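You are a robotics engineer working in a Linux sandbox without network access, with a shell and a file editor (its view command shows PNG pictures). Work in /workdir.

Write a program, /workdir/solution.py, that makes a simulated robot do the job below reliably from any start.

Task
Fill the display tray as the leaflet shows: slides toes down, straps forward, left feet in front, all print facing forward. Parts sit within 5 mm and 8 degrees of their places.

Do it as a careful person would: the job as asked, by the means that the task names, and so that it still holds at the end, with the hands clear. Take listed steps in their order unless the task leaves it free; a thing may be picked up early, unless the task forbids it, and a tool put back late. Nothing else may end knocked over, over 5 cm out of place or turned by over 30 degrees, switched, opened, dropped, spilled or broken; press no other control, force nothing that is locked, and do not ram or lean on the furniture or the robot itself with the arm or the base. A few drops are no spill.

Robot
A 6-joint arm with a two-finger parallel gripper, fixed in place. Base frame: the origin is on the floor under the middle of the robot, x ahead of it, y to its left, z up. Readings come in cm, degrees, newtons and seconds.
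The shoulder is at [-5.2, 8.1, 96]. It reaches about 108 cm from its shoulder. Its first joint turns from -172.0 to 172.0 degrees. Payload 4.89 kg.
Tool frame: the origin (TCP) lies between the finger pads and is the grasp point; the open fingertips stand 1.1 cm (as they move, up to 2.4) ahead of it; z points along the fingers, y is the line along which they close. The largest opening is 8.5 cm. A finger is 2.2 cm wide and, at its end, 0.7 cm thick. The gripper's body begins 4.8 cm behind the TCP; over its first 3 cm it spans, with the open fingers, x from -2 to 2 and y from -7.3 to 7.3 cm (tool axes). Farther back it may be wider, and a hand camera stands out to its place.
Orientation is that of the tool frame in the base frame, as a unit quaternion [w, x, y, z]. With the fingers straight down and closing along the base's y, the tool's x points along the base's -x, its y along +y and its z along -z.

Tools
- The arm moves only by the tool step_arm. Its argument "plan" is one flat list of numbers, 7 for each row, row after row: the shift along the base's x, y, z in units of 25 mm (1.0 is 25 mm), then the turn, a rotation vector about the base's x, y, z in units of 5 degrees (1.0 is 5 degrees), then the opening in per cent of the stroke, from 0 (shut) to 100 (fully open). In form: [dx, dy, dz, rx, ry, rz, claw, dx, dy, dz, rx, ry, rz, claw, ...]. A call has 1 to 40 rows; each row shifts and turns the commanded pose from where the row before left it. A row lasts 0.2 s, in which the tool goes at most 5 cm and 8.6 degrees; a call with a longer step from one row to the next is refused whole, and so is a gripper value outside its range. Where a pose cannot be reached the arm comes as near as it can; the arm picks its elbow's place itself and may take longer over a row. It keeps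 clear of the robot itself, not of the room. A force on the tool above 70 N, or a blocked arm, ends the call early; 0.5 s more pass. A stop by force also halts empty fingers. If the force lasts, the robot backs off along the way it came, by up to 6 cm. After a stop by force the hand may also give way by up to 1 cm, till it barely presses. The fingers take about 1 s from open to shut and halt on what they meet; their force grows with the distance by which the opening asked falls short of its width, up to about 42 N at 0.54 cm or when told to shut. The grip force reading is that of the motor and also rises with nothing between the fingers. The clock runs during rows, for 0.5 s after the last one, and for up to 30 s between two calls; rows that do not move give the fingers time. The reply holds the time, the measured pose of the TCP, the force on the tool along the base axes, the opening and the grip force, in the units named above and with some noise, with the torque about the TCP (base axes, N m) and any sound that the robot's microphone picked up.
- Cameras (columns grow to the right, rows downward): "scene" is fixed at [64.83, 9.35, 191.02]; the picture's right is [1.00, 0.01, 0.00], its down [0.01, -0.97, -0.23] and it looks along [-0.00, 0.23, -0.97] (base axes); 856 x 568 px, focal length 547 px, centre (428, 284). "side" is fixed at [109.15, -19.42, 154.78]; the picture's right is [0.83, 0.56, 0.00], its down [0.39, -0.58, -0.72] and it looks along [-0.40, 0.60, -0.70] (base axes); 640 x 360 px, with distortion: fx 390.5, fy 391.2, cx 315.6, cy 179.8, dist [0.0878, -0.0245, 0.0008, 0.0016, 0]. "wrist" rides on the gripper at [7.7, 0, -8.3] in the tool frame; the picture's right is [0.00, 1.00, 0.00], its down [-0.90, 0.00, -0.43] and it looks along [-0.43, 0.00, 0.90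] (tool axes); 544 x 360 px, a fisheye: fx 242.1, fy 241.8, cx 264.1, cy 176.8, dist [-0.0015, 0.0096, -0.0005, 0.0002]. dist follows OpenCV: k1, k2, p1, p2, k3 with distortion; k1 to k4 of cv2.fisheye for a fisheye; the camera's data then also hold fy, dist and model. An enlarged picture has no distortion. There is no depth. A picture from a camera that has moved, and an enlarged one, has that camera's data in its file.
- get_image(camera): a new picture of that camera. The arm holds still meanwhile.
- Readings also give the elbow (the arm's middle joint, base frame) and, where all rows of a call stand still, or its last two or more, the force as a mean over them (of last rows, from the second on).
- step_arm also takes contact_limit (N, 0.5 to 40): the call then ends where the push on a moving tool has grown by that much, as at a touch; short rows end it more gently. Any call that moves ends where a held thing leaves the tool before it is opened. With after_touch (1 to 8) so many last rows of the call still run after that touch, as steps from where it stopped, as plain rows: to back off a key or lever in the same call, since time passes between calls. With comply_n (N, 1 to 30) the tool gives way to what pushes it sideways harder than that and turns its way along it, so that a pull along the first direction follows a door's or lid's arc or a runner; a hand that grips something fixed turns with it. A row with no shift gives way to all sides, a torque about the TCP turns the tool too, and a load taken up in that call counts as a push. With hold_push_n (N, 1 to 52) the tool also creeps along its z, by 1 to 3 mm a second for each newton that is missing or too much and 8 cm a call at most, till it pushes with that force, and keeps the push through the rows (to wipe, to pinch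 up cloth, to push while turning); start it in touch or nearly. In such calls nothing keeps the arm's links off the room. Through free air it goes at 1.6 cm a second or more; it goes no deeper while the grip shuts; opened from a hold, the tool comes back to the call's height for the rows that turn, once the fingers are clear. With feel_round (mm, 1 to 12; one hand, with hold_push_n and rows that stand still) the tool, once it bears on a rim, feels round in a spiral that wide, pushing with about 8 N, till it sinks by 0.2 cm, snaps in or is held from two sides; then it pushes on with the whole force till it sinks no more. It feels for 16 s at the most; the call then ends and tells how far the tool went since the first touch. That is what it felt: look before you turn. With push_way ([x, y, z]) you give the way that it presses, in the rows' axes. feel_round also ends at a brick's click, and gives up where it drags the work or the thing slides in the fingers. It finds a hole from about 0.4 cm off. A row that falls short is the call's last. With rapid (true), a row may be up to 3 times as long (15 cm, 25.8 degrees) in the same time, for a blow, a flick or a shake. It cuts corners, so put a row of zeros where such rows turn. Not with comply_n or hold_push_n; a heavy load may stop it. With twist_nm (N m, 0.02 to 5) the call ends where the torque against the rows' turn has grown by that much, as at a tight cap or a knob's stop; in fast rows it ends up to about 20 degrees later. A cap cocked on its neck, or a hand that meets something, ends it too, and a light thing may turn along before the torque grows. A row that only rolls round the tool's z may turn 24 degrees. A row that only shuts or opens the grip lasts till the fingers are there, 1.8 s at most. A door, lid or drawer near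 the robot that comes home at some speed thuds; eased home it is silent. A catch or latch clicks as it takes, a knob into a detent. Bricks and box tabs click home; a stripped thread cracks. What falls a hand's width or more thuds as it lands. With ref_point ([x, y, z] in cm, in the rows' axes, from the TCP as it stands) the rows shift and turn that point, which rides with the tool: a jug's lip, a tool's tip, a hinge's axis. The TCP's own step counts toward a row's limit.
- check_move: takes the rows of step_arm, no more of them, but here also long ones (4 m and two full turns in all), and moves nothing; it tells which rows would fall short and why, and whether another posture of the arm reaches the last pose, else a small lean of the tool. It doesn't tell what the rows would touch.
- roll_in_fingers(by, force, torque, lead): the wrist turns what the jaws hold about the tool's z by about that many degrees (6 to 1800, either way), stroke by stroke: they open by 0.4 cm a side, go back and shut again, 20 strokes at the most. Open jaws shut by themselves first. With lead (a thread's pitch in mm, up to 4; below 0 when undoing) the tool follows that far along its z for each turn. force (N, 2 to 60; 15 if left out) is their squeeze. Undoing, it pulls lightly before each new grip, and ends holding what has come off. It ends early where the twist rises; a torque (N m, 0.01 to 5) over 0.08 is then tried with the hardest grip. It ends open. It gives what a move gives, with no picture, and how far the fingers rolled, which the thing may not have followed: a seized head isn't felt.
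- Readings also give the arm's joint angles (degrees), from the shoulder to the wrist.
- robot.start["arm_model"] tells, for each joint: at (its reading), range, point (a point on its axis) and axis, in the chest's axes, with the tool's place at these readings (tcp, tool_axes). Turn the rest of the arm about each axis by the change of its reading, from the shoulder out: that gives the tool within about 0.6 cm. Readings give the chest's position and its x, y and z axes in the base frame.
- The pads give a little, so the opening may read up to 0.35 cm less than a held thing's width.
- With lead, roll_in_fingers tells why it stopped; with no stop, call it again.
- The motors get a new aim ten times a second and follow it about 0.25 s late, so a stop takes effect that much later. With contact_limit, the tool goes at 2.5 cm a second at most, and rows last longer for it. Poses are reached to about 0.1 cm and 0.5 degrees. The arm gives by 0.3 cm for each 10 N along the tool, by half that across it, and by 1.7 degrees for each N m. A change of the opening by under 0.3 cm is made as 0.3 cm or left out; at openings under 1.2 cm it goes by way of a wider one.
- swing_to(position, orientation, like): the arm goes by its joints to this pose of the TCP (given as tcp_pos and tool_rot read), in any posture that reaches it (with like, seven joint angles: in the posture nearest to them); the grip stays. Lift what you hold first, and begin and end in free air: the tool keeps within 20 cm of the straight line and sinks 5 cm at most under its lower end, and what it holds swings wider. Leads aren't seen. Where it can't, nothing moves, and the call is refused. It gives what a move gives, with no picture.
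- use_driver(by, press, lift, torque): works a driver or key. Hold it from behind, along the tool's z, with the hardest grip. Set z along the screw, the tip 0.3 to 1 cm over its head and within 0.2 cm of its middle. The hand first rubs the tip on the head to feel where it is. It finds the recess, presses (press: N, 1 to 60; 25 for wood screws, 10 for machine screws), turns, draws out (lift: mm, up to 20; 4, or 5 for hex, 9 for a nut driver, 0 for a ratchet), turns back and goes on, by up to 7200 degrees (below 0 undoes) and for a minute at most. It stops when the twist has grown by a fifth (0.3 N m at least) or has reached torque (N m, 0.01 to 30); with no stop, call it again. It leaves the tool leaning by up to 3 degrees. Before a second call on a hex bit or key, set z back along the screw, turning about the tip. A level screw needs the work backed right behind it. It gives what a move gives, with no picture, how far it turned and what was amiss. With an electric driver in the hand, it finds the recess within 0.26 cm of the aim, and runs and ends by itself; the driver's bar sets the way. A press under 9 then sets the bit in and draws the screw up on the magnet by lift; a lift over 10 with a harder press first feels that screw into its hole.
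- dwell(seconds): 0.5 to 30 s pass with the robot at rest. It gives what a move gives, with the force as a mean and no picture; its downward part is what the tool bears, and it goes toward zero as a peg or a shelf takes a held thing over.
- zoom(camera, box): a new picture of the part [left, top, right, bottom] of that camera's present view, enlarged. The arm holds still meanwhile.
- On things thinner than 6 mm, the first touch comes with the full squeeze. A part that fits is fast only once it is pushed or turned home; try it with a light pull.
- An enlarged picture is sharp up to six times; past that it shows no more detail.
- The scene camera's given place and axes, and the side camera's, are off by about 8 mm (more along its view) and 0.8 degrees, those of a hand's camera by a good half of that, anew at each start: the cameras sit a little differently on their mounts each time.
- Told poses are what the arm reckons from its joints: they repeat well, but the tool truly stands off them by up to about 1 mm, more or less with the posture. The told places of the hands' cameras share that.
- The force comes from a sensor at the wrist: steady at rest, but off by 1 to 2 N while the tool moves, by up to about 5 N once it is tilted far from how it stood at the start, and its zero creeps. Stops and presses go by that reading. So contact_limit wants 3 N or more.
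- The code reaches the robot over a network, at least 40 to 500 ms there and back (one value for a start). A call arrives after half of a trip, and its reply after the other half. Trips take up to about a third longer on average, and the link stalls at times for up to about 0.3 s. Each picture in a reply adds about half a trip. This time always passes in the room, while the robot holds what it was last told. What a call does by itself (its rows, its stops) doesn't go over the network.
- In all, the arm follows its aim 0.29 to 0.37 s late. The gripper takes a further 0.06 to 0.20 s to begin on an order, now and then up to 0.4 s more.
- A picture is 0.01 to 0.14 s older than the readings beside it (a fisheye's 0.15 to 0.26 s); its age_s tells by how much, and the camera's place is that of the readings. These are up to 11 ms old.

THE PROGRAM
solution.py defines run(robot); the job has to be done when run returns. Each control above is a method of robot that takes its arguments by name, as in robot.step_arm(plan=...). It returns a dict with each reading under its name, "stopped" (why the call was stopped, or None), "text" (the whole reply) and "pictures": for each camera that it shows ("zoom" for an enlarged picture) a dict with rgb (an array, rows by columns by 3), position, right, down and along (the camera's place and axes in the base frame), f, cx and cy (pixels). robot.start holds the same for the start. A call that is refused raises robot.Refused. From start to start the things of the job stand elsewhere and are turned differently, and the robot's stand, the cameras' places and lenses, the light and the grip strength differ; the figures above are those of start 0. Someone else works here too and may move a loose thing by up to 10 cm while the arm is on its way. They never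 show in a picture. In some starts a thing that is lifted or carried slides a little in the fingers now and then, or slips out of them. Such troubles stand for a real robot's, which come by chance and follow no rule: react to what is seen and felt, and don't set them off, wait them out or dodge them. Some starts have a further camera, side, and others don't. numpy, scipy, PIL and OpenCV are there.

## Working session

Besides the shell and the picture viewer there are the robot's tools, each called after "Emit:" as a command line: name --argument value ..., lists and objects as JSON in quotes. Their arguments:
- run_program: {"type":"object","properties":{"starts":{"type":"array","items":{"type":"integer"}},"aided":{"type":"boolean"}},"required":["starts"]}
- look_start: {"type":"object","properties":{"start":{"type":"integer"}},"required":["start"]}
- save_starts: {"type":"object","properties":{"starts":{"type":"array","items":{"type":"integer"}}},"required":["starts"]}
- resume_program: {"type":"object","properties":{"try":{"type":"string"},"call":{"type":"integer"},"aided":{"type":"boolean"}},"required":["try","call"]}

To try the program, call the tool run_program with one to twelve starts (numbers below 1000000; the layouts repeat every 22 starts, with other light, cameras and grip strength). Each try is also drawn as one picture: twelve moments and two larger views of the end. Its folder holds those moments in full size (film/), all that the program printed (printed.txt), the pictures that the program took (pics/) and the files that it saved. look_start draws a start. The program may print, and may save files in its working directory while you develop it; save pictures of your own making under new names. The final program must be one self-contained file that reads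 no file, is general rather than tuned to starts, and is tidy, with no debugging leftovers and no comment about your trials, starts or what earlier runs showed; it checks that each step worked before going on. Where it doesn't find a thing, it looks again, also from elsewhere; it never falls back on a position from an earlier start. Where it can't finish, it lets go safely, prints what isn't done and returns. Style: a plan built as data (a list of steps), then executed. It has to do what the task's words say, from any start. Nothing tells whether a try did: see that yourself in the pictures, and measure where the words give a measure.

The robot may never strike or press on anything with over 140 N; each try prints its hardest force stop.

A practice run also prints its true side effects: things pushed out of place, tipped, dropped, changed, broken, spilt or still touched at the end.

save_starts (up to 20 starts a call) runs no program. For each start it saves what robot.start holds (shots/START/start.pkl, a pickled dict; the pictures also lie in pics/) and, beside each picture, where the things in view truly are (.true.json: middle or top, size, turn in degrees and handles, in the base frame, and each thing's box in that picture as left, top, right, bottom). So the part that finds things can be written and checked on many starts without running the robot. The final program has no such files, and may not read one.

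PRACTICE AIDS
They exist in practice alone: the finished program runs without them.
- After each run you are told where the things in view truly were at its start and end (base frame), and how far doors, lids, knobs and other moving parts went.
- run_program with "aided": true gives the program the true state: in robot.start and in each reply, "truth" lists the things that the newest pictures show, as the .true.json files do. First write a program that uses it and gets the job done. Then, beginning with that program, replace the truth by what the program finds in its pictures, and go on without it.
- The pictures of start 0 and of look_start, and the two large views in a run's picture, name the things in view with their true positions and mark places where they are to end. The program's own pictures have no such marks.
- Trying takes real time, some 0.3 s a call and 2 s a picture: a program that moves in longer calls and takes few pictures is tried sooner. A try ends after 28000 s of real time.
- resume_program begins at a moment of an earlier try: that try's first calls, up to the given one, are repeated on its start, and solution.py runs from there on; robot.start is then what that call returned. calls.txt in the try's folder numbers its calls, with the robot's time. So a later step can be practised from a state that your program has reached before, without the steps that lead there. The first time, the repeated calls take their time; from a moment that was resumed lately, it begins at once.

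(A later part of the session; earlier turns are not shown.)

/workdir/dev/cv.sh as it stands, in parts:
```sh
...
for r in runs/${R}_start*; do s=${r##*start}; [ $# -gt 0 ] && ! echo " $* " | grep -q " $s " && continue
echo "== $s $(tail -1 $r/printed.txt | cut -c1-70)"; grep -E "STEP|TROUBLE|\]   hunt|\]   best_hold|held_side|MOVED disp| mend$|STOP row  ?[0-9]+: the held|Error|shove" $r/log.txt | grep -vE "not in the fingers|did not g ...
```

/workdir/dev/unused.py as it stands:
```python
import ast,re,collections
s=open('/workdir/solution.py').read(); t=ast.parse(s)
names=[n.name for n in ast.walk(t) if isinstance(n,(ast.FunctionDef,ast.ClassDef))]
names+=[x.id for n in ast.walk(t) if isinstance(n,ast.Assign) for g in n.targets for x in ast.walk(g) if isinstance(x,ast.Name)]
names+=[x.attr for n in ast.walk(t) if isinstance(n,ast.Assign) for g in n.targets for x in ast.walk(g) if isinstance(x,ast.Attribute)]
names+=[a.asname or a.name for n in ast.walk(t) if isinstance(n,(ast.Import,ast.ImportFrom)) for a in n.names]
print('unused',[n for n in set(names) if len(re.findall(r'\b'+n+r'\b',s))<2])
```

Emit:
run_program --starts '[166,167,168,169,170,171]' --aided true

```text
start 166: the program ran to its end; ended at 1850 s after 823 calls; force stops 0; side effects: none; picture: runs/057_start166/film.png
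truly, at the start (base frame, cm): display tray middle [44.4, 64.8, 79.6], turned -44.0 degrees; long divider middle [37.5, 56.9, 79.2], turned -43.0 degrees; short divider middle [69.0, 34.1, 79.2], turned 43.0 degrees; short divider middle [71.4, 31.5, 79.2], turned 43.0 degrees; short divider middle [73.8, 28.9, 79.2], turned 43.0 degrees; pink left-foot toddler slide middle [22.3, 71.0, 76.4], turned -42.0 degrees; pink right-foot toddler slide middle [72.9, 47.8, 76.4], turned 135.0 degrees; pink size clip middle [31.6, 52.6, 77.1], turned -47.0 degrees; green left-foot toddler slide middle [50.0, 43.1, 76.4], turned -44.0 degrees; green right-foot toddler slide middle [28.6, 90.2, 76.4], turned -40.0 degrees; green size clip middle [24.1, 60.6, 77.1], turned -47.0 degrees; orange left-foot toddler slide middle [17.2, 95.5, 76.4], turned 119.0 degrees; orange right-foot toddler slide middle [63.9, 55.9, 76.4], turned -53.0 degrees; orange size clip middle [35.3, 48.5, 77.1], turned -47.0 degrees; purple left-foot toddler slide middle [56.6, 36.0, 76.4], turned 130.0 degrees; purple right-foot toddler slide middle [16.1, 76.7, 76.4], turned -42.0 degrees
truly, at the end (base frame, cm): display tray middle [45.8, 66.1, 79.6], turned -43.0 degrees; long divider middle [45.6, 65.9, 79.1], turned -43.0 degrees; short divider middle [40.5, 70.5, 79.1], turned 47.0 degrees; short divider middle [45.5, 65.9, 79.1], turned 47.0 degrees; short divider middle [50.5, 61.2, 79.1], turned 47.0 degrees; pink left-foot toddler slide middle [36.3, 70.9, 81.9], turned 137.0 degrees; pink right-foot toddler slide middle [40.1, 75.0, 81.9], turned 137.0 degrees; pink size clip middle [34.4, 68.6, 83.0], turned -43.0 degrees; green left-foot toddler slide middle [41.3, 66.3, 81.9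], turned 137.0 degrees; green right-foot toddler slide middle [45.1, 70.3, 81.9], turned 137.0 degrees; green size clip middle [39.2, 64.1, 83.0], turned -43.0 degrees; orange left-foot toddler slide middle [46.3, 61.7, 81.9], turned 137.0 degrees; orange right-foot toddler slide middle [50.2, 65.7, 81.9], turned 137.0 degrees; orange size clip middle [44.3, 59.4, 83.0], turned -43.0 degrees; purple left-foot toddler slide middle [51.4, 57.0, 81.9], turned 137.0 degrees; purple right-foot toddler slide middle [55.2, 61.0, 81.9], turned 137.0 degrees
['star: the hand has no room to take it'] ['star']

start 167: the program ran to its end; ended at 1839 s after 788 calls; force stops 0; side effects: none; picture: runs/057_start167/film.png
truly, at the start (base frame, cm): display tray middle [56.4, 57.1, 79.6], turned -48.0 degrees; long divider middle [47.3, 48.5, 79.2], turned -32.0 degrees; short divider middle [74.7, 21.8, 79.2], turned 40.0 degrees; short divider middle [77.0, 19.2, 79.2], turned 40.0 degrees; short divider middle [79.3, 16.5, 79.2], turned 40.0 degrees; pink left-foot toddler slide middle [32.5, 60.5, 76.4], turned -49.0 degrees; pink right-foot toddler slide middle [85.6, 38.8, 76.4], turned 124.0 degrees; pink size clip middle [41.4, 41.8, 77.1], turned -50.0 degrees; green left-foot toddler slide middle [61.6, 33.1, 76.4], turned -56.0 degrees; green right-foot toddler slide middle [40.1, 77.0, 76.4], turned -45.0 degrees; green size clip middle [34.4, 50.3, 77.1], turned -50.0 degrees; orange left-foot toddler slide middle [33.7, 85.8, 76.4], turned 144.0 degrees; orange right-foot toddler slide middle [73.4, 46.1, 76.4], turned -41.0 degrees; orange size clip middle [44.9, 37.6, 77.1], turned -50.0 degrees; purple left-foot toddler slide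 middle [66.5, 24.9, 76.4], turned 136.0 degrees; purple right-foot toddler slide middle [26.7, 66.4, 76.4], turned -47.0 degrees
truly, at the end (base frame, cm): display tray middle [56.7, 58.0, 79.6], turned -52.0 degrees; long divider middle [56.5, 57.8, 79.1], turned -52.0 degrees; short divider middle [52.3, 63.1, 79.1], turned 38.0 degrees; short divider middle [56.5, 57.8, 79.1], turned 37.0 degrees; short divider middle [60.7, 52.4, 79.1], turned 37.0 degrees; pink left-foot toddler slide middle [48.2, 64.2, 81.9], turned 128.0 degrees; pink right-foot toddler slide middle [52.5, 67.6, 81.9], turned 127.0 degrees; pink size clip middle [45.7, 62.4, 83.0], turned -52.0 degrees; green left-foot toddler slide middle [52.4, 58.7, 81.9], turned 129.0 degrees; green right-foot toddler slide middle [56.6, 62.0, 81.9], turned 127.0 degrees; green size clip middle [50.0, 57.0, 83.0], turned -52.0 degrees; orange left-foot toddler slide middle [56.5, 53.6, 81.9], turned 128.0 degrees; orange right-foot toddler slide middle [61.0, 56.7, 81.9], turned 128.0 degrees; orange size clip middle [54.1, 51.8, 83.0], turned -52.0 degrees; purple left-foot toddler slide middle [60.7, 48.2, 81.9], turned 128.0 degrees; purple right-foot toddler slide middle [65.2, 51.5, 81.9], turned 128.0 degrees
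[] []

start 168: the program ran to its end; ended at 2478 s after 1036 calls; force stops 0; side effects: none; picture: runs/057_start168/film.png
truly, at the start (base frame, cm): display tray middle [58.1, 64.7, 79.6], turned -45.0 degrees; long divider middle [49.6, 55.3, 79.2], turned -36.0 degrees; short divider middle [85.2, 34.4, 79.2], turned 18.0 degrees; short divider middle [86.3, 31.1, 79.2], turned 18.0 degrees; short divider middle [87.4, 27.8, 79.2], turned 18.0 degrees; pink left-foot toddler slide middle [32.9, 69.3, 76.4], turned -43.0 degrees; pink right-foot toddler slide middle [81.3, 47.3, 76.4], turned 135.0 degrees; pink size clip middle [42.0, 49.7, 77.1], turned -46.0 degrees; green left-foot toddler slide middle [60.8, 38.6, 76.4], turned -54.0 degrees; green right-foot toddler slide middle [44.5, 91.7, 76.4], turned -55.0 degrees; green size clip middle [34.4, 57.7, 77.1], turned -46.0 degrees; orange left-foot toddler slide middle [31.2, 93.1, 76.4], turned 143.0 degrees; orange right-foot toddler slide middle [75.9, 52.7, 76.4], turned -44.0 degrees; orange size clip middle [45.8, 45.7, 77.1], turned -46.0 degrees; purple left-foot toddler slide middle [66.8, 31.4, 76.4], turned 139.0 degrees; purple right-foot toddler slide middle [25.2, 73.6, 76.4], turned -49.0 degrees
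truly, at the end (base frame, cm): display tray middle [56.7, 62.9, 79.6], turned -44.0 degrees; long divider middle [56.5, 62.7, 79.1], turned -44.0 degrees; short divider middle [51.6, 67.4, 79.1], turned 46.0 degrees; short divider middle [56.5, 62.7, 79.1], turned 46.0 degrees; short divider middle [61.3, 57.9, 79.1], turned 45.0 degrees; pink left-foot toddler slide middle [47.4, 68.0, 81.9], turned 136.0 degrees; pink right-foot toddler slide middle [51.2, 72.0, 81.9], turned 136.0 degrees; pink size clip middle [45.4, 65.6, 83.0], turned -44.0 degrees; green left-foot toddler slide middle [52.1, 63.3, 81.9], turned 136.0 degrees; green right-foot toddler slide middle [56.1, 67.0, 81.8], turned 136.0 degrees; green size clip middle [50.1, 61.1, 83.0], turned -44.0 degrees; orange left-foot toddler slide middle [57.0, 58.5, 81.8], turned 136.0 degrees; orange right-foot toddler slide middle [60.9, 62.4, 81.9], turned 135.0 degrees; orange size clip middle [52.1, 57.4, 75.8], turned -141.0 degrees; purple left-foot toddler slide middle [61.9, 53.8, 81.9], turned 136.0 degrees; purple right-foot toddler slide middle [65.8, 57.7, 81.9], turned 136.0 degrees
['orange clip: the hand has no room to take it', 'star: it is not to be found'] ['star', 'orange clip']

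start 169: the program ran to its end; ended at 2512 s after 1025 calls; force stops 0; side effects: none; picture: runs/057_start169/film.png
truly, at the start (base frame, cm): display tray middle [65.0, 62.1, 79.6], turned -44.0 degrees; long divider middle [55.0, 56.2, 79.2], turned -39.0 degrees; short divider middle [84.1, 30.6, 79.2], turned 33.0 degrees; short divider middle [86.0, 27.7, 79.2], turned 33.0 degrees; short divider middle [87.9, 24.7, 79.2], turned 33.0 degrees; pink left-foot toddler slide middle [39.9, 67.5, 76.4], turned -42.0 degrees; pink right-foot toddler slide middle [89.9, 47.6, 76.4], turned 125.0 degrees; pink size clip middle [48.3, 47.9, 77.1], turned -45.0 degrees; green left-foot toddler slide middle [69.2, 39.8, 76.4], turned -48.0 degrees; green right-foot toddler slide middle [45.7, 85.9, 76.4], turned -36.0 degrees; green size clip middle [40.5, 55.7, 77.1], turned -45.0 degrees; orange left-foot toddler slide middle [28.5, 83.4, 76.4], turned 149.0 degrees; orange right-foot toddler slide middle [81.3, 51.7, 76.4], turned -43.0 degrees; orange size clip middle [52.3, 44.1, 77.1], turned -45.0 degrees; purple left-foot toddler slide middle [73.4, 32.0, 76.4], turned 134.0 degrees; purple right-foot toddler slide middle [33.0, 71.9, 76.4], turned -45.0 degrees
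truly, at the end (base frame, cm): display tray middle [61.1, 59.8, 79.6], turned -44.0 degrees; long divider middle [60.9, 59.5, 79.1], turned -44.0 degrees; short divider middle [56.0, 64.3, 79.1], turned 46.0 degrees; short divider middle [60.9, 59.5, 79.1], turned 46.0 degrees; short divider middle [65.8, 54.7, 79.1], turned 46.0 degrees; pink left-foot toddler slide middle [51.8, 64.8, 81.9], turned 136.0 degrees; pink right-foot toddler slide middle [55.7, 68.7, 81.9], turned 136.0 degrees; pink size clip middle [49.8, 62.5, 83.0], turned -44.0 degrees; green left-foot toddler slide middle [56.7, 60.0, 81.9], turned 136.0 degrees; green right-foot toddler slide middle [60.6, 64.0, 81.9], turned 136.0 degrees; green size clip middle [54.6, 57.8, 83.0], turned -44.0 degrees; orange left-foot toddler slide middle [61.2, 55.2, 81.8], turned 136.0 degrees; orange right-foot toddler slide middle [65.5, 59.1, 81.9], turned 136.0 degrees; orange size clip middle [59.6, 51.1, 75.5], turned -44.0 degrees; purple left-foot toddler slide middle [66.2, 50.7, 81.9], turned 136.0 degrees; purple right-foot toddler slide middle [70.2, 54.4, 81.9], turned 135.0 degrees
['orange clip: the hand has no room to take it'] ['orange clip']

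start 170: the program ran to its end; ended at 2296 s after 820 calls; force stops 0; side effects: none; picture: runs/057_start170/film.png
truly, at the start (base frame, cm): display tray middle [54.8, 52.8, 79.6], turned -48.0 degrees; long divider middle [43.5, 44.3, 79.2], turned -49.0 degrees; short divider middle [72.1, 16.4, 79.2], turned 45.0 degrees; short divider middle [74.5, 13.9, 79.2], turned 45.0 degrees; short divider middle [77.0, 11.4, 79.2], turned 45.0 degrees; pink left-foot toddler slide middle [28.2, 55.9, 76.4], turned -44.0 degrees; pink right-foot toddler slide middle [80.2, 32.2, 76.4], turned 117.0 degrees; pink size clip middle [38.6, 38.5, 77.1], turned -46.0 degrees; green left-foot toddler slide middle [56.8, 26.1, 76.4], turned -45.0 degrees; green right-foot toddler slide middle [47.0, 84.2, 76.4], turned -14.0 degrees; green size clip middle [31.0, 46.5, 77.1], turned -46.0 degrees; orange left-foot toddler slide middle [16.2, 74.3, 76.4], turned 132.0 degrees; orange right-foot toddler slide middle [73.5, 43.4, 76.4], turned -39.0 degrees; orange size clip middle [42.4, 34.5, 77.1], turned -46.0 degrees; purple left-foot toddler slide middle [65.1, 19.6, 76.4], turned 135.0 degrees; purple right-foot toddler slide middle [23.8, 64.0, 76.4], turned -37.0 degrees
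truly, at the end (base frame, cm): display tray middle [55.6, 54.5, 79.6], turned -50.0 degrees; long divider middle [55.4, 54.3, 79.1], turned -50.0 degrees; short divider middle [51.0, 59.5, 79.1], turned 41.0 degrees; short divider middle [55.4, 54.3, 79.1], turned 40.0 degrees; short divider middle [59.8, 49.0, 79.1], turned 40.0 degrees; pink left-foot toddler slide middle [46.8, 60.4, 81.9], turned 131.0 degrees; pink right-foot toddler slide middle [51.0, 64.1, 81.9], turned 130.0 degrees; pink size clip middle [44.6, 58.4, 83.0], turned -50.0 degrees; green left-foot toddler slide middle [51.2, 55.3, 81.9], turned 130.0 degrees; green right-foot toddler slide middle [55.6, 58.6, 81.9], turned 130.0 degrees; green size clip middle [49.0, 53.2, 83.0], turned -50.0 degrees; orange left-foot toddler slide middle [55.6, 50.1, 81.9], turned 130.0 degrees; orange right-foot toddler slide middle [59.9, 53.5, 81.9], turned 130.0 degrees; orange size clip middle [53.2, 48.1, 83.0], turned -50.0 degrees; purple left-foot toddler slide middle [60.1, 44.8, 81.9], turned 130.0 degrees; purple right-foot toddler slide middle [64.3, 48.3, 81.9], turned 130.0 degrees
[] ['purple clip']

start 171: the program ran to its end; ended at 1726 s after 751 calls; force stops 0; side effects: none; picture: runs/057_start171/film.png
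truly, at the start (base frame, cm): display tray middle [41.9, 63.8, 79.6], turned -41.0 degrees; long divider middle [32.9, 52.6, 79.2], turned -42.0 degrees; short divider middle [68.1, 29.6, 79.2], turned 38.0 degrees; short divider middle [70.2, 26.8, 79.2], turned 38.0 degrees; short divider middle [72.3, 24.0, 79.2], turned 38.0 degrees; pink left-foot toddler slide middle [17.4, 65.9, 76.4], turned -45.0 degrees; pink right-foot toddler slide middle [71.7, 47.1, 76.4], turned 134.0 degrees; pink size clip middle [28.4, 46.6, 77.1], turned -43.0 degrees; green left-foot toddler slide middle [48.3, 39.1, 76.4], turned -45.0 degrees; green right-foot toddler slide middle [29.5, 93.4, 76.4], turned -52.0 degrees; green size clip middle [20.4, 54.1, 77.1], turned -43.0 degrees; orange left-foot toddler slide middle [11.9, 90.1, 76.4], turned 149.0 degrees; orange right-foot toddler slide middle [61.9, 53.4, 76.4], turned -59.0 degrees; orange size clip middle [32.4, 42.8, 77.1], turned -43.0 degrees; purple left-foot toddler slide middle [59.3, 34.9, 76.4], turned 126.0 degrees; purple right-foot toddler slide middle [11.6, 73.0, 76.4], turned -50.0 degrees
truly, at the end (base frame, cm): display tray middle [42.4, 64.3, 79.6], turned -42.0 degrees; long divider middle [42.2, 64.1, 79.1], turned -42.0 degrees; short divider middle [37.1, 68.6, 79.1], turned 49.0 degrees; short divider middle [42.2, 64.1, 79.1], turned 48.0 degrees; short divider middle [47.2, 59.6, 79.1], turned 48.0 degrees; pink left-foot toddler slide middle [32.9, 68.9, 81.9], turned 138.0 degrees; pink right-foot toddler slide middle [36.6, 73.0, 81.9], turned 138.0 degrees; pink size clip middle [31.0, 66.5, 83.0], turned -42.0 degrees; green left-foot toddler slide middle [37.9, 64.5, 81.9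], turned 138.0 degrees; green right-foot toddler slide middle [41.8, 68.4, 81.9], turned 138.0 degrees; green size clip middle [36.0, 62.1, 83.0], turned -42.0 degrees; orange left-foot toddler slide middle [42.9, 60.0, 81.9], turned 138.0 degrees; orange right-foot toddler slide middle [46.7, 64.0, 81.9], turned 138.0 degrees; orange size clip middle [41.1, 57.5, 83.0], turned -42.0 degrees; purple left-foot toddler slide middle [48.0, 55.4, 81.9], turned 137.0 degrees; purple right-foot toddler slide middle [51.8, 59.4, 81.9], turned 139.0 degrees
[] []
```

```bash
cd /workdir; f(){ grep -E "STEP|TROUBLE|\]   hunt|\]   best_hold|sits adv|left the tool|judge.*False" | grep -v "not in the fingers" | sed -E 's/ [0-9]+s\]/]/; s/[a-z_]+<[a-z_]+//; s/ +/ /g; s/ off \[[^]]*\]//; s/; the commanded.*//; s/ tip \[[^]]*\]//; s/ world \[[^]]*\]//; s/ err .*//; s/best_hold cost/BH/' | awk '!/did not get through \(stopped/' | tr '\n' ' ' | sed -E 's/\[[0-9]+\] STEP/\n /g' | grep hunt | cut -c1-420; }; for s in 166 167 168 169 170 171; do echo == $s; awk '/STEP pink clip/{f=1} f' runs/057_start$s/log.txt | f; done; grep -E "judge" runs/057_start170/log.txt | grep -v " fit" | tail -7; awk '/STEP star/{f=1} f' runs/057_start168/log.txt | grep -E "INJECT|TROUBLE|left the" | head -4 | cut -c1-120
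```

```text
== 166
  pink clip [393] hunt at [-12.5 -13.8 0.4] tilt 92 true 90 [393] BH 1.70 gap 5.0 way [ 0. -1. 0.] room 0.0 [397] TROUBLE ('the fingers met something on their way to it',)  [423] hunt at [-12.5 -13.8 0.4] tilt 90 true 90 [423] BH 0.95 gap 4.4 way [-0.71 -0.71 -0. ] room -0.4 [452] hunt at [-25.9 -13. 0.5] tilt 90 true 90 [452] BH 0.00 gap 5.0 way [ 0. 0.71 -0.71] room 6.2 [467] sits pink clip True 
  orange clip [532] hunt at [ 3.1 -6.6 1.5] tilt 1 true 2 [532] BH 0.00 gap 5.0 way [ 0. 0.5 -0.87] room -0.4 [563] hunt at [ 2.8 -8.6 0.4] tilt 89 true 90 [563] BH 0.50 gap 5.0 way [0. 0.97 0.26] room 0.6 [592] hunt at [ 22.3 -14.7 0.5] tilt 89 true 90 [592] BH 0.00 gap 5.0 way [ 0. 0.71 -0.71] room 3.7 [607] sits orange clip True 
  star [693] hunt at [ 7.1 -2.4 11.5] tilt 76 true None [693] TROUBLE ('the hand has no room to take it',)  [717] hunt at [ 7.1 -2.5 11.5] tilt 76 true None [717] TROUBLE ('the hand has no room to take it',)  [741] hunt at [ 7.1 -2.5 11.5] tilt 76 true None [741] TROUBLE ('the hand has no room to take it',)  [765] hunt at [ 7.1 -2.5 11.5] tilt 76 true None [765] TROUBLE ('the hand has no room to take it',)  [789] hun
== 167
  pink clip [446] hunt at [-10.5 -12.8 0.4] tilt 89 true 90 [446] BH 0.50 gap 5.0 way [ 0. 1. -0.] room 1.6 [475] hunt at [-22. -18.4 0.3] tilt 89 true 90 [475] BH 0.00 gap 5.0 way [ 0. 0.71 -0.71] room 4.4 [490] sits pink clip True 
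  orange clip [550] hunt at [ 3.2 -17.3 0.3] tilt 88 true 90 [550] BH 0.58 gap 4.4 way [-0. 1. -0.] room 0.4 [579] hunt at [ 21.8 -14.3 0.4] tilt 89 true 90 [579] BH 0.00 gap 5.0 way [ 0. 0.71 -0.71] room 3.2 [591] sits orange clip True 
  star [677] hunt at [18.1 -4.8 0.3] tilt 93 true None [677] BH 0.00 gap 5.9 way [ 0. 0.71 -0.71] room 2.4 [681] STOP row 2: the held thing left the tool [706] hunt at [18.9 -6.2 0.4] tilt 93 true None [706] BH 0.50 gap 5.9 way [ 0. 1. -0.] room 1.3 [735] hunt at [19.3 -6.8 0.4] tilt 94 true None [735] BH 0.56 gap 3.4 way [ 0. 0.97 -0.26] room 1.0 [765] hunt at [ 20.3 -13.2 0.4] tilt 94 true None [765] BH 0.00 gap 5.
== 168
  pink clip [436] hunt at [-11. -8.7 0.3] tilt 92 true 90 [436] BH 0.95 gap 4.4 way [-0.71 -0.71 -0. ] room -0.3 [465] hunt at [-25.3 -13.3 0.3] tilt 90 true 90 [465] BH 0.00 gap 5.0 way [ 0. 0.71 -0.71] room 6.2 [480] sits pink clip True 
  orange clip [508] TROUBLE ('it has moved',)  [550] hunt at [ 0.2 -5.6 2.2] tilt 178 true 90 [550] TROUBLE ('the hand has no room to take it',)  [576] hunt at [ 0.9 -6.4 1.9] tilt 179 true 90 [576] TROUBLE ('the hand has no room to take it',)  [602] hunt at [ 0.2 -5.9 1.8] tilt 92 true 90 [602] TROUBLE ('the hand has no room to take it',)  [636] hunt at [ 0.3 -5.9 1.8] tilt 91 true 90 [636] TROUBLE ('the hand has no
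== 169
  pink clip [456] hunt at [-10.8 -7.8 2.7] tilt 90 true 90 [456] BH 0.52 gap 5.0 way [ 0. 1. -0.] room -0.1 [485] hunt at [-21.3 -12.3 0.4] tilt 91 true 90 [485] BH 0.00 gap 5.0 way [ 0. 0.71 -0.71] room 6.5 [500] sits pink clip True 
  orange clip [560] hunt at [ 5.1 -6.5 1.5] tilt 1 true 180 [560] TROUBLE ('the hand has no room to take it',)  [586] hunt at [ 5.1 -6.5 1.6] tilt 179 true 180 [586] TROUBLE ('the hand has no room to take it',)  [612] hunt at [ 5.2 -6.5 1.5] tilt 179 true 180 [612] TROUBLE ('the hand has no room to take it',)  [638] hunt at [ 5.1 -5.7 1.7] tilt 146 true 180 [638] TROUBLE ('the hand has no room to take it',)  [664] hu
  star [779] hunt at [14.7 -9.3 0.5] tilt 94 true None [779] BH 0.54 gap 5.9 way [-0.18 0.97 0.18] room 1.4 [808] hunt at [14.1 -9.8 0.4] tilt 94 true None [808] BH 0.56 gap 3.4 way [0. 0.97 0.26] room 1.5 [838] hunt at [25.4 -8.5 0.3] tilt 93 true None [838] BH 0.87 gap 5.9 way [ 0. -0.71 -0.71] room 1.4 [868] hunt at [26.4 -9.7 0.4] tilt 92 true None [868] BH 1.70 gap 5.9 way [ 0. -1. 0.] room 3.2 [897] hunt at [ 2
== 170
  pink clip [416] hunt at [ -5. -10.4 1.6] tilt 180 true 180 [416] BH 0.68 gap 2.1 way [0.26 0. 0.97] room -0.1 [446] hunt at [-21.7 -16.2 0.4] tilt 90 true 90 [446] BH 0.00 gap 5.0 way [ 0. 0.71 -0.71] room 3.0 [461] sits pink clip True 
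  orange clip [521] hunt at [ 1.8 -8.8 0.4] tilt 91 true 90 [521] BH 0.52 gap 5.0 way [0. 0.97 0.26] room 1.3 [550] hunt at [23.5 -9.4 0.4] tilt 89 true 90 [550] BH 0.00 gap 5.0 way [ 0. 0.71 -0.71] room 5.2 [565] sits orange clip True 
  star [652] hunt at [10.9 -6.6 3.4] tilt 2 true None [652] BH 0.00 gap 5.9 way [ 0. 0.71 -0.71] room -0.2 [680] TROUBLE ('it catches on its way in',)  [714] hunt at [-24.7 -10.4 0.4] tilt 94 true None [714] BH 0.56 gap 3.4 way [ 0. 1. -0.] room 4.8 [743] hunt at [-24.7 -10.6 0.4] tilt 94 true None [743] BH 0.50 gap 5.9 way [ 0. 1. -0.] room 7.8 [747] STOP row 1: the held thing left the tool [772] hunt at [-24.3 -10.
== 171
  pink clip [438] hunt at [-9.8 -8. 0.3] tilt 90 true 90 [438] BH 0.52 gap 5.0 way [0. 0.97 0.26] room 1.2 [467] hunt at [-21.9 -11.3 0.3] tilt 90 true 90 [467] BH 0.00 gap 5.0 way [ 0. 0.71 -0.71] room 7.6 [483] sits pink clip True 
  orange clip [543] hunt at [ 4.6 -10.3 0.2] tilt 74 true 90 [543] TROUBLE ('the hand has no room to take it',)  [569] hunt at [ 4.6 -10.3 0.4] tilt 92 true 90 [569] BH 1.78 gap 4.4 way [ 0.26 -0.97 -0. ] room 0.6 [598] hunt at [ 21.6 -12.7 0.4] tilt 91 true 90 [598] BH 0.87 gap 5.0 way [ 0. -0.71 -0.71] room 2.0 [628] hunt at [ 32.6 -17.3 0.4] tilt 93 true 90 [628] BH 0.00 gap 5.0 way [ 0. 0.71 -0.71] room 3.6 [643]
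  star [732] hunt at [10.5 1.3 11.5] tilt 21 true None [732] BH 0.00 gap 5.9 way [ 0. 0.5 -0.87] room 0.4 [743] sits star True 
[820 2295s]   judge review<persist orange left slide True [ 0.02 -0.26 -0.17  0.64  2.98  0.84] 0.59
[820 2295s]   judge review<persist purple right slide True [-0.26  0.02  0.06  2.9  -3.07  1.8 ] 0.51
[820 2295s]   judge review<persist purple left slide True [-0.19 -0.26 -0.11  0.74  2.92  0.45] 0.56
[820 2295s]   judge review<persist pink clip True [ 0.11  0.   -0.05  0.   -0.14 -0.  ] 0.69
[820 2295s]   judge review<persist green clip True [ 0.06  0.   -0.05 -0.   -0.32  0.  ] 0.64
[820 2295s]   judge review<persist orange clip True [-0.07 -0.   -0.06  0.    0.13  0.  ] 0.48
[820 2295s]   judge review<persist purple clip False [-1.01 -0.   -0.07  0.    0.71  0.  ] 0.66
[725 1652s] INJECT star at [  9.7  -20.68   4.6 ]
[725 1652s] TROUBLE ('the arm did not get through (stopped in row: the held thing left the tool)',) go<take
[726 1654s] TROUBLE ('it is not in the fingers',) follow<grip
[745 1697s] INJECT star at [  9.7  -20.86   7.55]
```

```bash
cd /workdir && ls && python3 dev/unused.py; awk 'length>120' src/*.py | head; cat dev/mk.sh; wc -l src/*.py; diff -r src old/src_v13 && echo same
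```

```text
dev
old
pics
runs
shots
solution.py
src
start0
v
unused ['__name__']
cd /workdir; cat src/[a-z]_*.py > solution.py; [ -n "$1" ] && sed -i 's/except Exception as error/except Trouble as error/' solution.py; for f in "$@"; do cat dev/$f.py >> solution.py; done; python3 -c "import ast;ast.parse(open('solution.py').read())"
   254 src/a_core.py
   362 src/b_vision.py
   250 src/c_things.py
   142 src/d_cell.py
   874 src/e_parts.py
   163 src/f_slides.py
   188 src/g_job.py
  2233 total
same
```

```bash
cd /workdir && sh dev/mk.sh && cat src/a_core.py src/g_job.py
```

```text
"""Fill the display tray as the leaflet shows.

The job is the list PLAN at the end of this file. Each step finds its part with the cameras, takes
it, puts it in its place and looks whether it sits there.
Lengths are in cm, angles in degrees, and poses are 4 x 4 matrices in the base frame.
"""
from contextlib import suppress
from dataclasses import dataclass, field, replace
from functools import cache, cached_property
from itertools import product

import cv2
import numpy as np
from numpy.linalg import inv, norm
from scipy.ndimage import map_coordinates, maximum_filter1d
from scipy.spatial.transform import Rotation


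class Trouble(Exception):
    """Something did not go as planned."""


class EmptyHand(Trouble):
    """The fingers were told to shut, and hold nothing."""


# ---------------------------------------------------------------------------------------- poses

X, Y, Z = np.eye(3)


def unit(v):
    return v / np.maximum(norm(v, axis=-1, keepdims=True), 1e-9)


def frame(origin, axes):
    pose = np.eye(4)
    pose[:3, :3], pose[:3, 3] = axes, origin
    return pose


def shift(x=0.0, y=0.0, z=0.0):
    return frame((x, y, z), np.eye(3))


def turn(axis, angle):
    return frame((0, 0, 0), cv2.Rodrigues(np.radians(angle) * np.asarray(axis, float))[0])


def nudge(six):
    """The pose given by a shift and a rotation vector."""
    return shift(*six[:3]) @ turn(six[3:6], 1)


def rotation_vector(pose):
    return Rotation.from_matrix(pose[:3, :3]).as_rotvec(degrees=True)


def apply(pose, points):
    return np.asarray(points, float) @ pose[:3, :3].T + pose[:3, 3]


def about(point, pose):
    """The same change of pose, made about a point."""
    return shift(*point) @ pose @ inv(shift(*point))


def at(pose):
    return pose[:3, 3]


def bearing(v):
    return np.degrees(np.arctan2(v[1], v[0]))


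def heading(angle):
    return turn(Z, angle)[:3, 0]


def corners(low, high):
    return np.array(list(product(*zip(low, high))), float)


def span(low, high, step):
    return np.linspace(low, high, int(np.ceil((high - low) / step - 1e-6)) + 1)


def grid(*ranges):
    return np.stack(np.meshgrid(*ranges, indexing="ij"), -1).reshape(-1, len(ranges)).astype(float)


# ------------------------------------------------------------------------------------------ arm

SHOULDER = np.array([6.0, 0.0, 96.0])            # where the first two axes cross
UPPER_ARM, FOREARM, SIDE_STEP, WRIST, HAND = 42.5, 39.2, 13.4, 10.0, 24.21
JOINT_RANGE = np.array([(-168, 168), (-9, 110), (0, 161), (-63, 270), (20, 160), (-173, 173)])
LINK_RADII = (7.3, 7.3, 5.5, 5.5, 5.5, 5.0)      # round the points along the arm, from the elbow on
STROKE = 8.51
DOWN = turn(Y, 180)                              # fingers down, closing along y, camera toward -x
CAMERA = np.array([7.7, 0.0, -8.26])             # in the tool frame
CAMERA_TILT = 25.5


def solve_arm(tool):
    """Joint angles for a tool pose, the reach to spare, and the points along the arm."""
    along = tool[:3, 2]
    wrist = at(tool) - HAND * along - SHOULDER
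    q1 = bearing(wrist) - np.degrees(np.arcsin(min(1, SIDE_STEP / norm(wrist[:2]))))
    out, side = heading(q1), heading(q1 + 90)
    link = unit(np.cross(along, side))
    knuckle = wrist - WRIST * link
    ahead, up = knuckle @ out, knuckle[2]
    stretch = np.hypot(ahead, up)
    q3 = np.arccos(np.clip((stretch**2 - UPPER_ARM**2 - FOREARM**2) / (2 * UPPER_ARM * FOREARM), -1, 1))
    q2 = np.arctan2(ahead, up) - np.arctan2(FOREARM * np.sin(q3), UPPER_ARM + FOREARM * np.cos(q3))
    q4 = q2 + q3 - np.arctan2(-link[2], link @ out)
    q5 = np.arccos(along @ side)
    q6 = np.arctan2(np.cross(tool[:3, 0], link) @ along, -link @ tool[:3, 0])
    elbow = UPPER_ARM * (np.sin(q2) * out + np.cos(q2) * Z)
    chain = [elbow, knuckle - (SIDE_STEP - 0.7) * side, knuckle + side, knuckle, wrist, wrist + 10 * along]
    return np.r_[q1, np.degrees([q2, q3, q4, q5, q6])], UPPER_ARM + FOREARM - stretch, SHOULDER + chain


def tool_axes(q):
    return (turn(Z, q[0]) @ turn(Y, q[1] + q[2] - q[3]) @ turn(X, 90 - q[4]) @ DOWN @ turn(Z, q[5]))[:3, :3]


def reachable(tool, spare=0.5):
    q, left, _ = solve_arm(tool)
    return left >= spare and bool(np.all((q >= JOINT_RANGE[:, 0]) & (q <= JOINT_RANGE[:, 1])))


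def outward(point):
    return unit((point - SHOULDER) * (1, 1, 0))


def drawn_in(tool, spare=1.0):
    """The pose, moved toward the robot as far as the reach asks, or away from it as far as the elbow asks."""
    for _ in range(12):
        q, left, _ = solve_arm(tool)
        if left >= spare and q[1] >= JOINT_RANGE[1, 0]:
            break
        tool = shift(*outward(at(tool)) * (left - spare - 0.05 if left < spare else 2)) @ tool
    return tool


def fingertip(gap):
    """How far the fingertips stand ahead of the TCP at this opening."""
    return np.sqrt(5.75**2 - (gap / 2 - 0.57) ** 2) - 3.3


def fingertips(gap):
    return corners((-1.1, -gap / 2 - 0.7, fingertip(gap)), (1.1, gap / 2 + 0.7, fingertip(gap)))


def hand_balls(gap):
    """Balls (x, y, z, radius) in the tool frame that cover the gripper and its camera."""
    tip, pad = fingertip(gap), gap / 2
    finger = [(x, pad + 0.35, tip - 0.35, 0.35) for x in (-0.8, 0, 0.8)]
    finger += [(x, pad + 0.6, tip - back, 0.65) for x in (-0.5, 0.5) for back in (1.5, 2.8)]
    finger += [(0, pad + 1.2, tip - 4.2, 1.3), (0, pad + 1.8, tip - 5.6, 1.5)]
    finger += [(x, y, -6.6, 1.6) for x in (-0.5, 0.5) for y in (1.2, 3.3, 4.7 + gap / 9)]
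    body = [(0, 0, -9.5, 4.0), (0, 0, -13, 4.2), (4.5, 0, -11.5, 2.2), (8.3, 0, -9.7, 2.7)]
    return np.vstack([finger, np.array(finger) * (1, -1, 1, 1), body])


def distance_to(points, boxes):
    """Each point's distance from the nearest of the boxes (pose, low, high); below 0 inside one."""
    poses, low, high = (np.array(column) for column in zip(*boxes))
    local = (points - poses[:, None, :3, 3]) @ poses[:, :3, :3]
    excess = np.maximum(low[:, None] - local, local - high[:, None])
    return np.min(norm(np.maximum(excess, 0), axis=2) + np.minimum(excess.max(2), 0), axis=0)


def clearance(tool, balls, boxes):
    """The least distance to the boxes from the arm and from balls that ride on the tool."""
    chain = solve_arm(tool)[2]
    links = np.linspace(chain[:-1], chain[1:], 6).reshape(-1, 3)
    radii = np.r_[balls[:, 3], np.linspace(LINK_RADII[:-1], LINK_RADII[1:], 6).ravel()]
    return np.min(distance_to(np.vstack([apply(tool, balls[:, :3]), links]), boxes) - radii)


def straight(start, goal, step=4.0, angle=6.0):
    """Poses along the straight line, the goal included."""
    rotation = rotation_vector(goal @ inv(start))
    count = int(max(1, np.ceil(norm(at(goal) - at(start)) / step), np.ceil(norm(rotation) / angle)))
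    return [frame(at(start) + t * (at(goal) - at(start)), (turn(rotation, t) @ start)[:3, :3])
            for t in np.arange(1, count + 1) / count]


def sweep_round(start, goal):
    """Poses along an arc round the robot, on which the wrist's joints turn evenly."""
    def polar(tool):
        offset = at(tool) - SHOULDER
        return np.r_[bearing(offset), norm(offset[:2]), offset[2], solve_arm(tool)[0]]

    a, b = polar(start), polar(goal)
    change = abs(b - a)
    turning = change[3] + abs((b - a)[4:7] @ (1, 1, -1)) + change[7] + change[8]
    count = int(max(1, change[0] / 3, norm(change[1:3]) / 3.5, turning / 8) + 1)
    stations = np.linspace(a, b, count + 1)[1:-1]
    return [drawn_in(frame(SHOULDER + s[1] * heading(s[0]) + s[2] * Z, tool_axes(s[3:]))) for s in stations] + [goal]


class Arm:
    """Moves the tool and keeps the newest readings."""

    def __init__(self, robot):
        self.robot = robot
        self._read(robot.start)
        self.gap = min(self.width, STROKE)

    def _read(self, reply):
        w, x, y, z = reply["tool_rot"]
        self.pose = frame(reply["tcp_pos"], Rotation.from_quat([x, y, z, w]).as_matrix())
        self.width = reply["width"]
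        self.force = np.array(reply.get("mean force", reply["wrist_force"]), float)
        self.stopped = reply["stopped"]

    def follow(self, poses, touch=None):
        """Go through the poses and come to rest. Returns False if a touch or a stop ended the move early."""
        rows, last = [], self.pose
        for pose in poses:
            for part in straight(last, pose, 4.8, 8.4):
                rows.append((np.r_[(at(part) - at(last)) / 2.5, rotation_vector(part @ inv(last)) / 5], part))
                last = part
        rows += [(np.zeros(6), last)] * 2
        options = {"contact_limit": float(touch)} if touch else {}
        for first in range(0, len(rows), 40):
            batch = rows[first:first + 40]
            plan = [float(value) for row, _ in batch for value in (*row, 100 * self.gap / STROKE)]
            self._read(self.robot.step_arm(plan=plan, **options))
            if self.gap == 0 and self.width < 0.15:
                raise EmptyHand("it is not in the fingers")
            if self.stopped or norm(at(self.pose) - at(batch[-1][1])) > 0.7:
                return False
        return True

    def settle(self, goal):
        """Go to a pose close by, and take out the error that the readings show."""
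        for _ in range(4):
            if norm(at(self.pose) - at(goal)) < 0.04 and norm(rotation_vector(goal @ inv(self.pose))) < 0.25:
                break
            self.follow(straight(self.pose, goal, 1.5))

    def grip(self, gap):
        self.gap = float(np.clip(gap, 0, STROKE))
        self.follow([])
        return self.width

    def load(self):
        """The downward force on the tool, read at rest."""
        self.follow([])
        return -self.force[2]


# ----------------------------------------------------------------------------------------- the job

class Job(Cell):
    """The tray, the parts and the steps that fill it."""

    def __init__(self, robot):
        super().__init__(robot)
        self.tray = Tray(self)
        self.unknown = Thing(self, ((-130, -130, 0), (130, 130, 18)))
        self.unknown.locate(shift(z=TABLE))
        self.leaflet = Thing(self, *LEAFLET_BOUNDS)
        self.overview, self.busy_with = [], None
        long_stand, header_stand = (Thing(self, ((-10, -1.8, 0), (10, 1.8, HOLDER_HEIGHT))) for _ in range(2))
        rack = Thing(self, ((-5.6, -5.4, 0), (5.6, 5.4, HOLDER_HEIGHT)))
        rail = Rail(self)
        parts = [LongDivider(self, "long divider", long_stand), Header(self, "header", header_stand),
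                 Star(self, "star", rail)]
        parts += [ShortDivider(self, f"{side} short divider", column, rack) for side, column in SHORT_SIDES.items()]
        parts += [Slide(self, f"{colour} {foot} slide", colour, foot) for colour in COLUMNS for foot in SOLE_Y]
        parts += [Clip(self, f"{colour} clip", colour, shift(x, WALL / 2 - TRAY_Y, RIM), rail)
                  for colour, x in COLUMNS.items()]
        self.parts = {part.name: part for part in parts}
        self.plates = Thing(self, PLATES_BOUNDS)

    def find_tray(self):
        for azimuth in (None, 0, 45, 90, -45, -90):
            if azimuth is None:
                view = self.look_overhead()
            else:
                view = self.look_down(SHOULDER + 70 * heading(azimuth) - 22 * Z, 48, 40)
            if self.tray.sight(view) and self.tray.sight(self.look_down(at(self.tray.pose), 48, 40)):
                self.overview = self.tray.calibrate()
            if self.overview:
                return
        raise Trouble("the tray is not to be found")

    def look_round(self, azimuth=0, pitch=12):
        return [self.tray.look(azimuth, pitch, 46, 34, spot=(x, 0, 2)) for x in (30, 0, -30)]

    def lookouts(self, part):
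        """Fresh sets of views in which to look for a part."""
        if part.pose is not None:
            yield self.look_about(at(on_table(part.pose)), (0, 10), 35, 42, 28)
        for azimuth, pitch in ((0, 12), (25, 35)):
            self.overview = self.look_round(azimuth, pitch)
            yield self.overview

    def survey(self):
        self.overview += self.look_round()
        for name in ("header", "long divider", "middle short divider", "star"):
            self.parts[name].stand(self.parts[name].candidates(self.overview)[0])
        behind, yaws = apply(self.tray.pose, (36, 20, 0)), yaw_of(self.tray.pose) + span(-24, 24, 3)
        self.leaflet.locate(scan(self.overview, LEAFLET_PATTERN, behind, 14, yaws, 0.5)[0][1])
        (score, pose), = scan(self.overview, PLATES_PATTERN, apply(self.tray.pose, (52, -6, 0)), 10, yaws, 0.5)
        self.plates.locate(pose if score > 0.3 else None)
        self.unknown.locate(None)
        spots = [(slide, pose) for slide in (self.parts[f"{colour} left slide"] for colour in COLUMNS)
                 for pose in slide.candidates(self.overview)[:2]]
        for slide, pose in sorted(spots, key=lambda spot: -bearing(outward(at(spot[1])))):
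            slide.examine(pose)
        rail = self.parts["star"].holder
        _, found = rail.inspect()
        for colour in COLUMNS:
            self.parts[f"{colour} clip"].locate(found.get(colour, rail.pose) @ shift(z=CLIP_ON_RAIL))

    def bare_spots(self, part):
        """Poses, nearest first, at which a part's footprint lies on bare table."""
        half, step, centre = 120, 0.5, at(self.tray.pose)
        table = sum(plan_view(self.overview, name, shift(*centre), half, step)[0] for name in ("wood", *COLUMNS))
        taken = cv2.erode(cv2.blur(np.minimum(table, 1).astype(np.float32), (4, 4)), np.ones((4, 4))) < 0.55
        points = centre + step * (grid(range(2 * half + 1), range(2 * half + 1), [half])[:, [1, 0, 2]] - half)
        for box in self.obstacles(part):
            taken |= distance_to(points + 0.5 * Z, [box]).reshape(taken.shape) < 0.6
        spots, place = [], apply(part.pose, part.middle)
        for swing in range(-165, 181, 15):
            yaw = yaw_of(self.tray.pose) + swing
            shape = cv2.boxPoints(((30.5, 30.5), np.divide(part.footprint, step), yaw))
            footprint = cv2.fillConvexPoly(np.zeros((61, 61), np.uint8), np.int32(shape), 1)
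            bare = cv2.dilate(taken.astype(np.uint8), footprint, borderValue=1)[::4, ::4] == 0
            spots += [(norm(point - place) + abs(swing) / 8, shift(*point) @ turn(Z, yaw))
                      for point in points.reshape(*taken.shape, 3)[::4, ::4][bare]]
        return [pose for _, pose in sorted(spots, key=lambda item: item[0])]

    def draw_tray_near(self):
        """Slide the tray toward the robot if the header or the star could not be reached in their places."""
        tray, divider = self.tray, self.parts["long divider"]
        for _ in range(3):
            lack = 0.6 - min(solve_arm(shift(z=part.stages[-1][0][0]) @ part.target @ part.usual.pose)[1]
                             for part in (self.parts["header"], self.parts["star"]))
            if lack <= 0:
                return
            boxes, inward = self.obstacles(tray, divider, divider.holder), bearing(-outward(at(tray.pose)))
            points = apply(tray.pose, tray.points(1.5))
            ways = [(lack + 0.4) / np.cos(np.radians(a)) * heading(inward + a) for a in (0, 12, -12, 24, -24)]
            tray.drag(max(ways, key=lambda way: min(2.5, distance_to(points + way, boxes).min())))
        raise Trouble("the tray stays out of reach")

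    def install(self, *names):
        """Put those of these parts in their places that aren't there yet, the easiest first."""
        while waiting := [self.parts[name] for name in names if not self.parts[name].done]:
            if self.busy_with not in waiting:
                self.busy_with = max(waiting, key=lambda part: part.ease())
            if not any(self.busy_with.advance() for _ in range(12)):
                raise Trouble("it does not sit well")
            self.busy_with = None

    def review(self):
        """Look over the filled tray, and mark each part that doesn't seem to sit well as not done."""
        left, above, front, right = self.tray.views(((-90, 38), (0, 5), (0, 50), (90, 38)), 35, 21)
        for part in self.parts.values():
            if not isinstance(part, Divider):
                part.judge([left, above, right] if isinstance(part, Slide) else [above, front])

    def persist(self, action, arguments):
        """Do a step of the plan, and take it up again after each trouble. Returns the last trouble if it fails."""
        trouble = None
        for _ in range(TRIES):
            try:
                if trouble:
                    self.recover()
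                return action(self, *arguments)
            except Exception as error:
                trouble = f"{self.busy_with.name}: {error}" if self.busy_with else str(error)
        return trouble

    def note_loss(self):
        """Feel whether the fingers still hold their part. If not, it is astray."""
        part = self.held
        if part:
            with suppress(EmptyHand):
                self.arm.grip(0)
                return
            part.locate(part.pose, astray=True)
        self.arm.grip(max(self.arm.gap, min(self.arm.width + 1.5, STROKE)))

    def recover(self):
        """After a trouble: get clear, and find the tray again."""
        self.note_loss()
        self.arm.follow([drawn_in(pose) for pose in straight(self.arm.pose, shift(z=6) @ self.arm.pose, 1.5)], touch=15)
        if self.unknown.pose is None:
            self.tray.find()

    def give_up(self):
        """Set down whatever the fingers hold, on bare table if it can be, and lift the hand clear."""
        self.note_loss()
        if part := self.held:
            with suppress(Trouble):
                way = next((at(spot) - apply(part.pose, part.middle) for spot in self.bare_spots(part)), np.zeros(3))
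                self.travel(drawn_in(shift(*way[:2], 4 - part.height_at(part.pose)) @ self.arm.pose))
            with suppress(Trouble):
                self.lower(shift(z=-part.height_at(part.pose)) @ self.arm.pose)
            part.locate(part.pose)
            self.arm.grip(STROKE)
        with suppress(Trouble):
            self.rise(10)


TRIES = 9
SHORT_DIVIDERS = [f"{side} short divider" for side in SHORT_SIDES]
RIGHT_FEET = [f"{colour} right slide" for colour in COLUMNS]
LEFT_FEET = [f"{colour} left slide" for colour in COLUMNS]
CLIPS = [f"{colour} clip" for colour in COLUMNS]
PLAN = [
    ("find the tray", Job.find_tray, []),
    ("find the parts", Job.survey, []),
    ("long divider", Job.install, ["long divider"]),
    ("tray within reach", Job.draw_tray_near, []),
    ("short dividers", Job.install, SHORT_DIVIDERS),
    ("right feet in the back row", Job.install, RIGHT_FEET),
    ("left feet in the front row", Job.install, LEFT_FEET),
    ("size clips", Job.install, CLIPS),
    ("header", Job.install, ["header"]),
    ("star", Job.install, ["star"]),
    ("look over the tray", Job.review, []),
    ("put right what has shifted", Job.install, RIGHT_FEET + LEFT_FEET + CLIPS + ["header", "star"]),
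]


def run(robot):
    job = Job(robot)
    for number, (_, action, arguments) in enumerate(PLAN):
        if trouble := job.persist(action, arguments):
            job.give_up()
            print(f"Stopped ({trouble}). Not done: {', '.join(step[0] for step in PLAN[number:])}.")
            return
    print("The tray is filled.")
```

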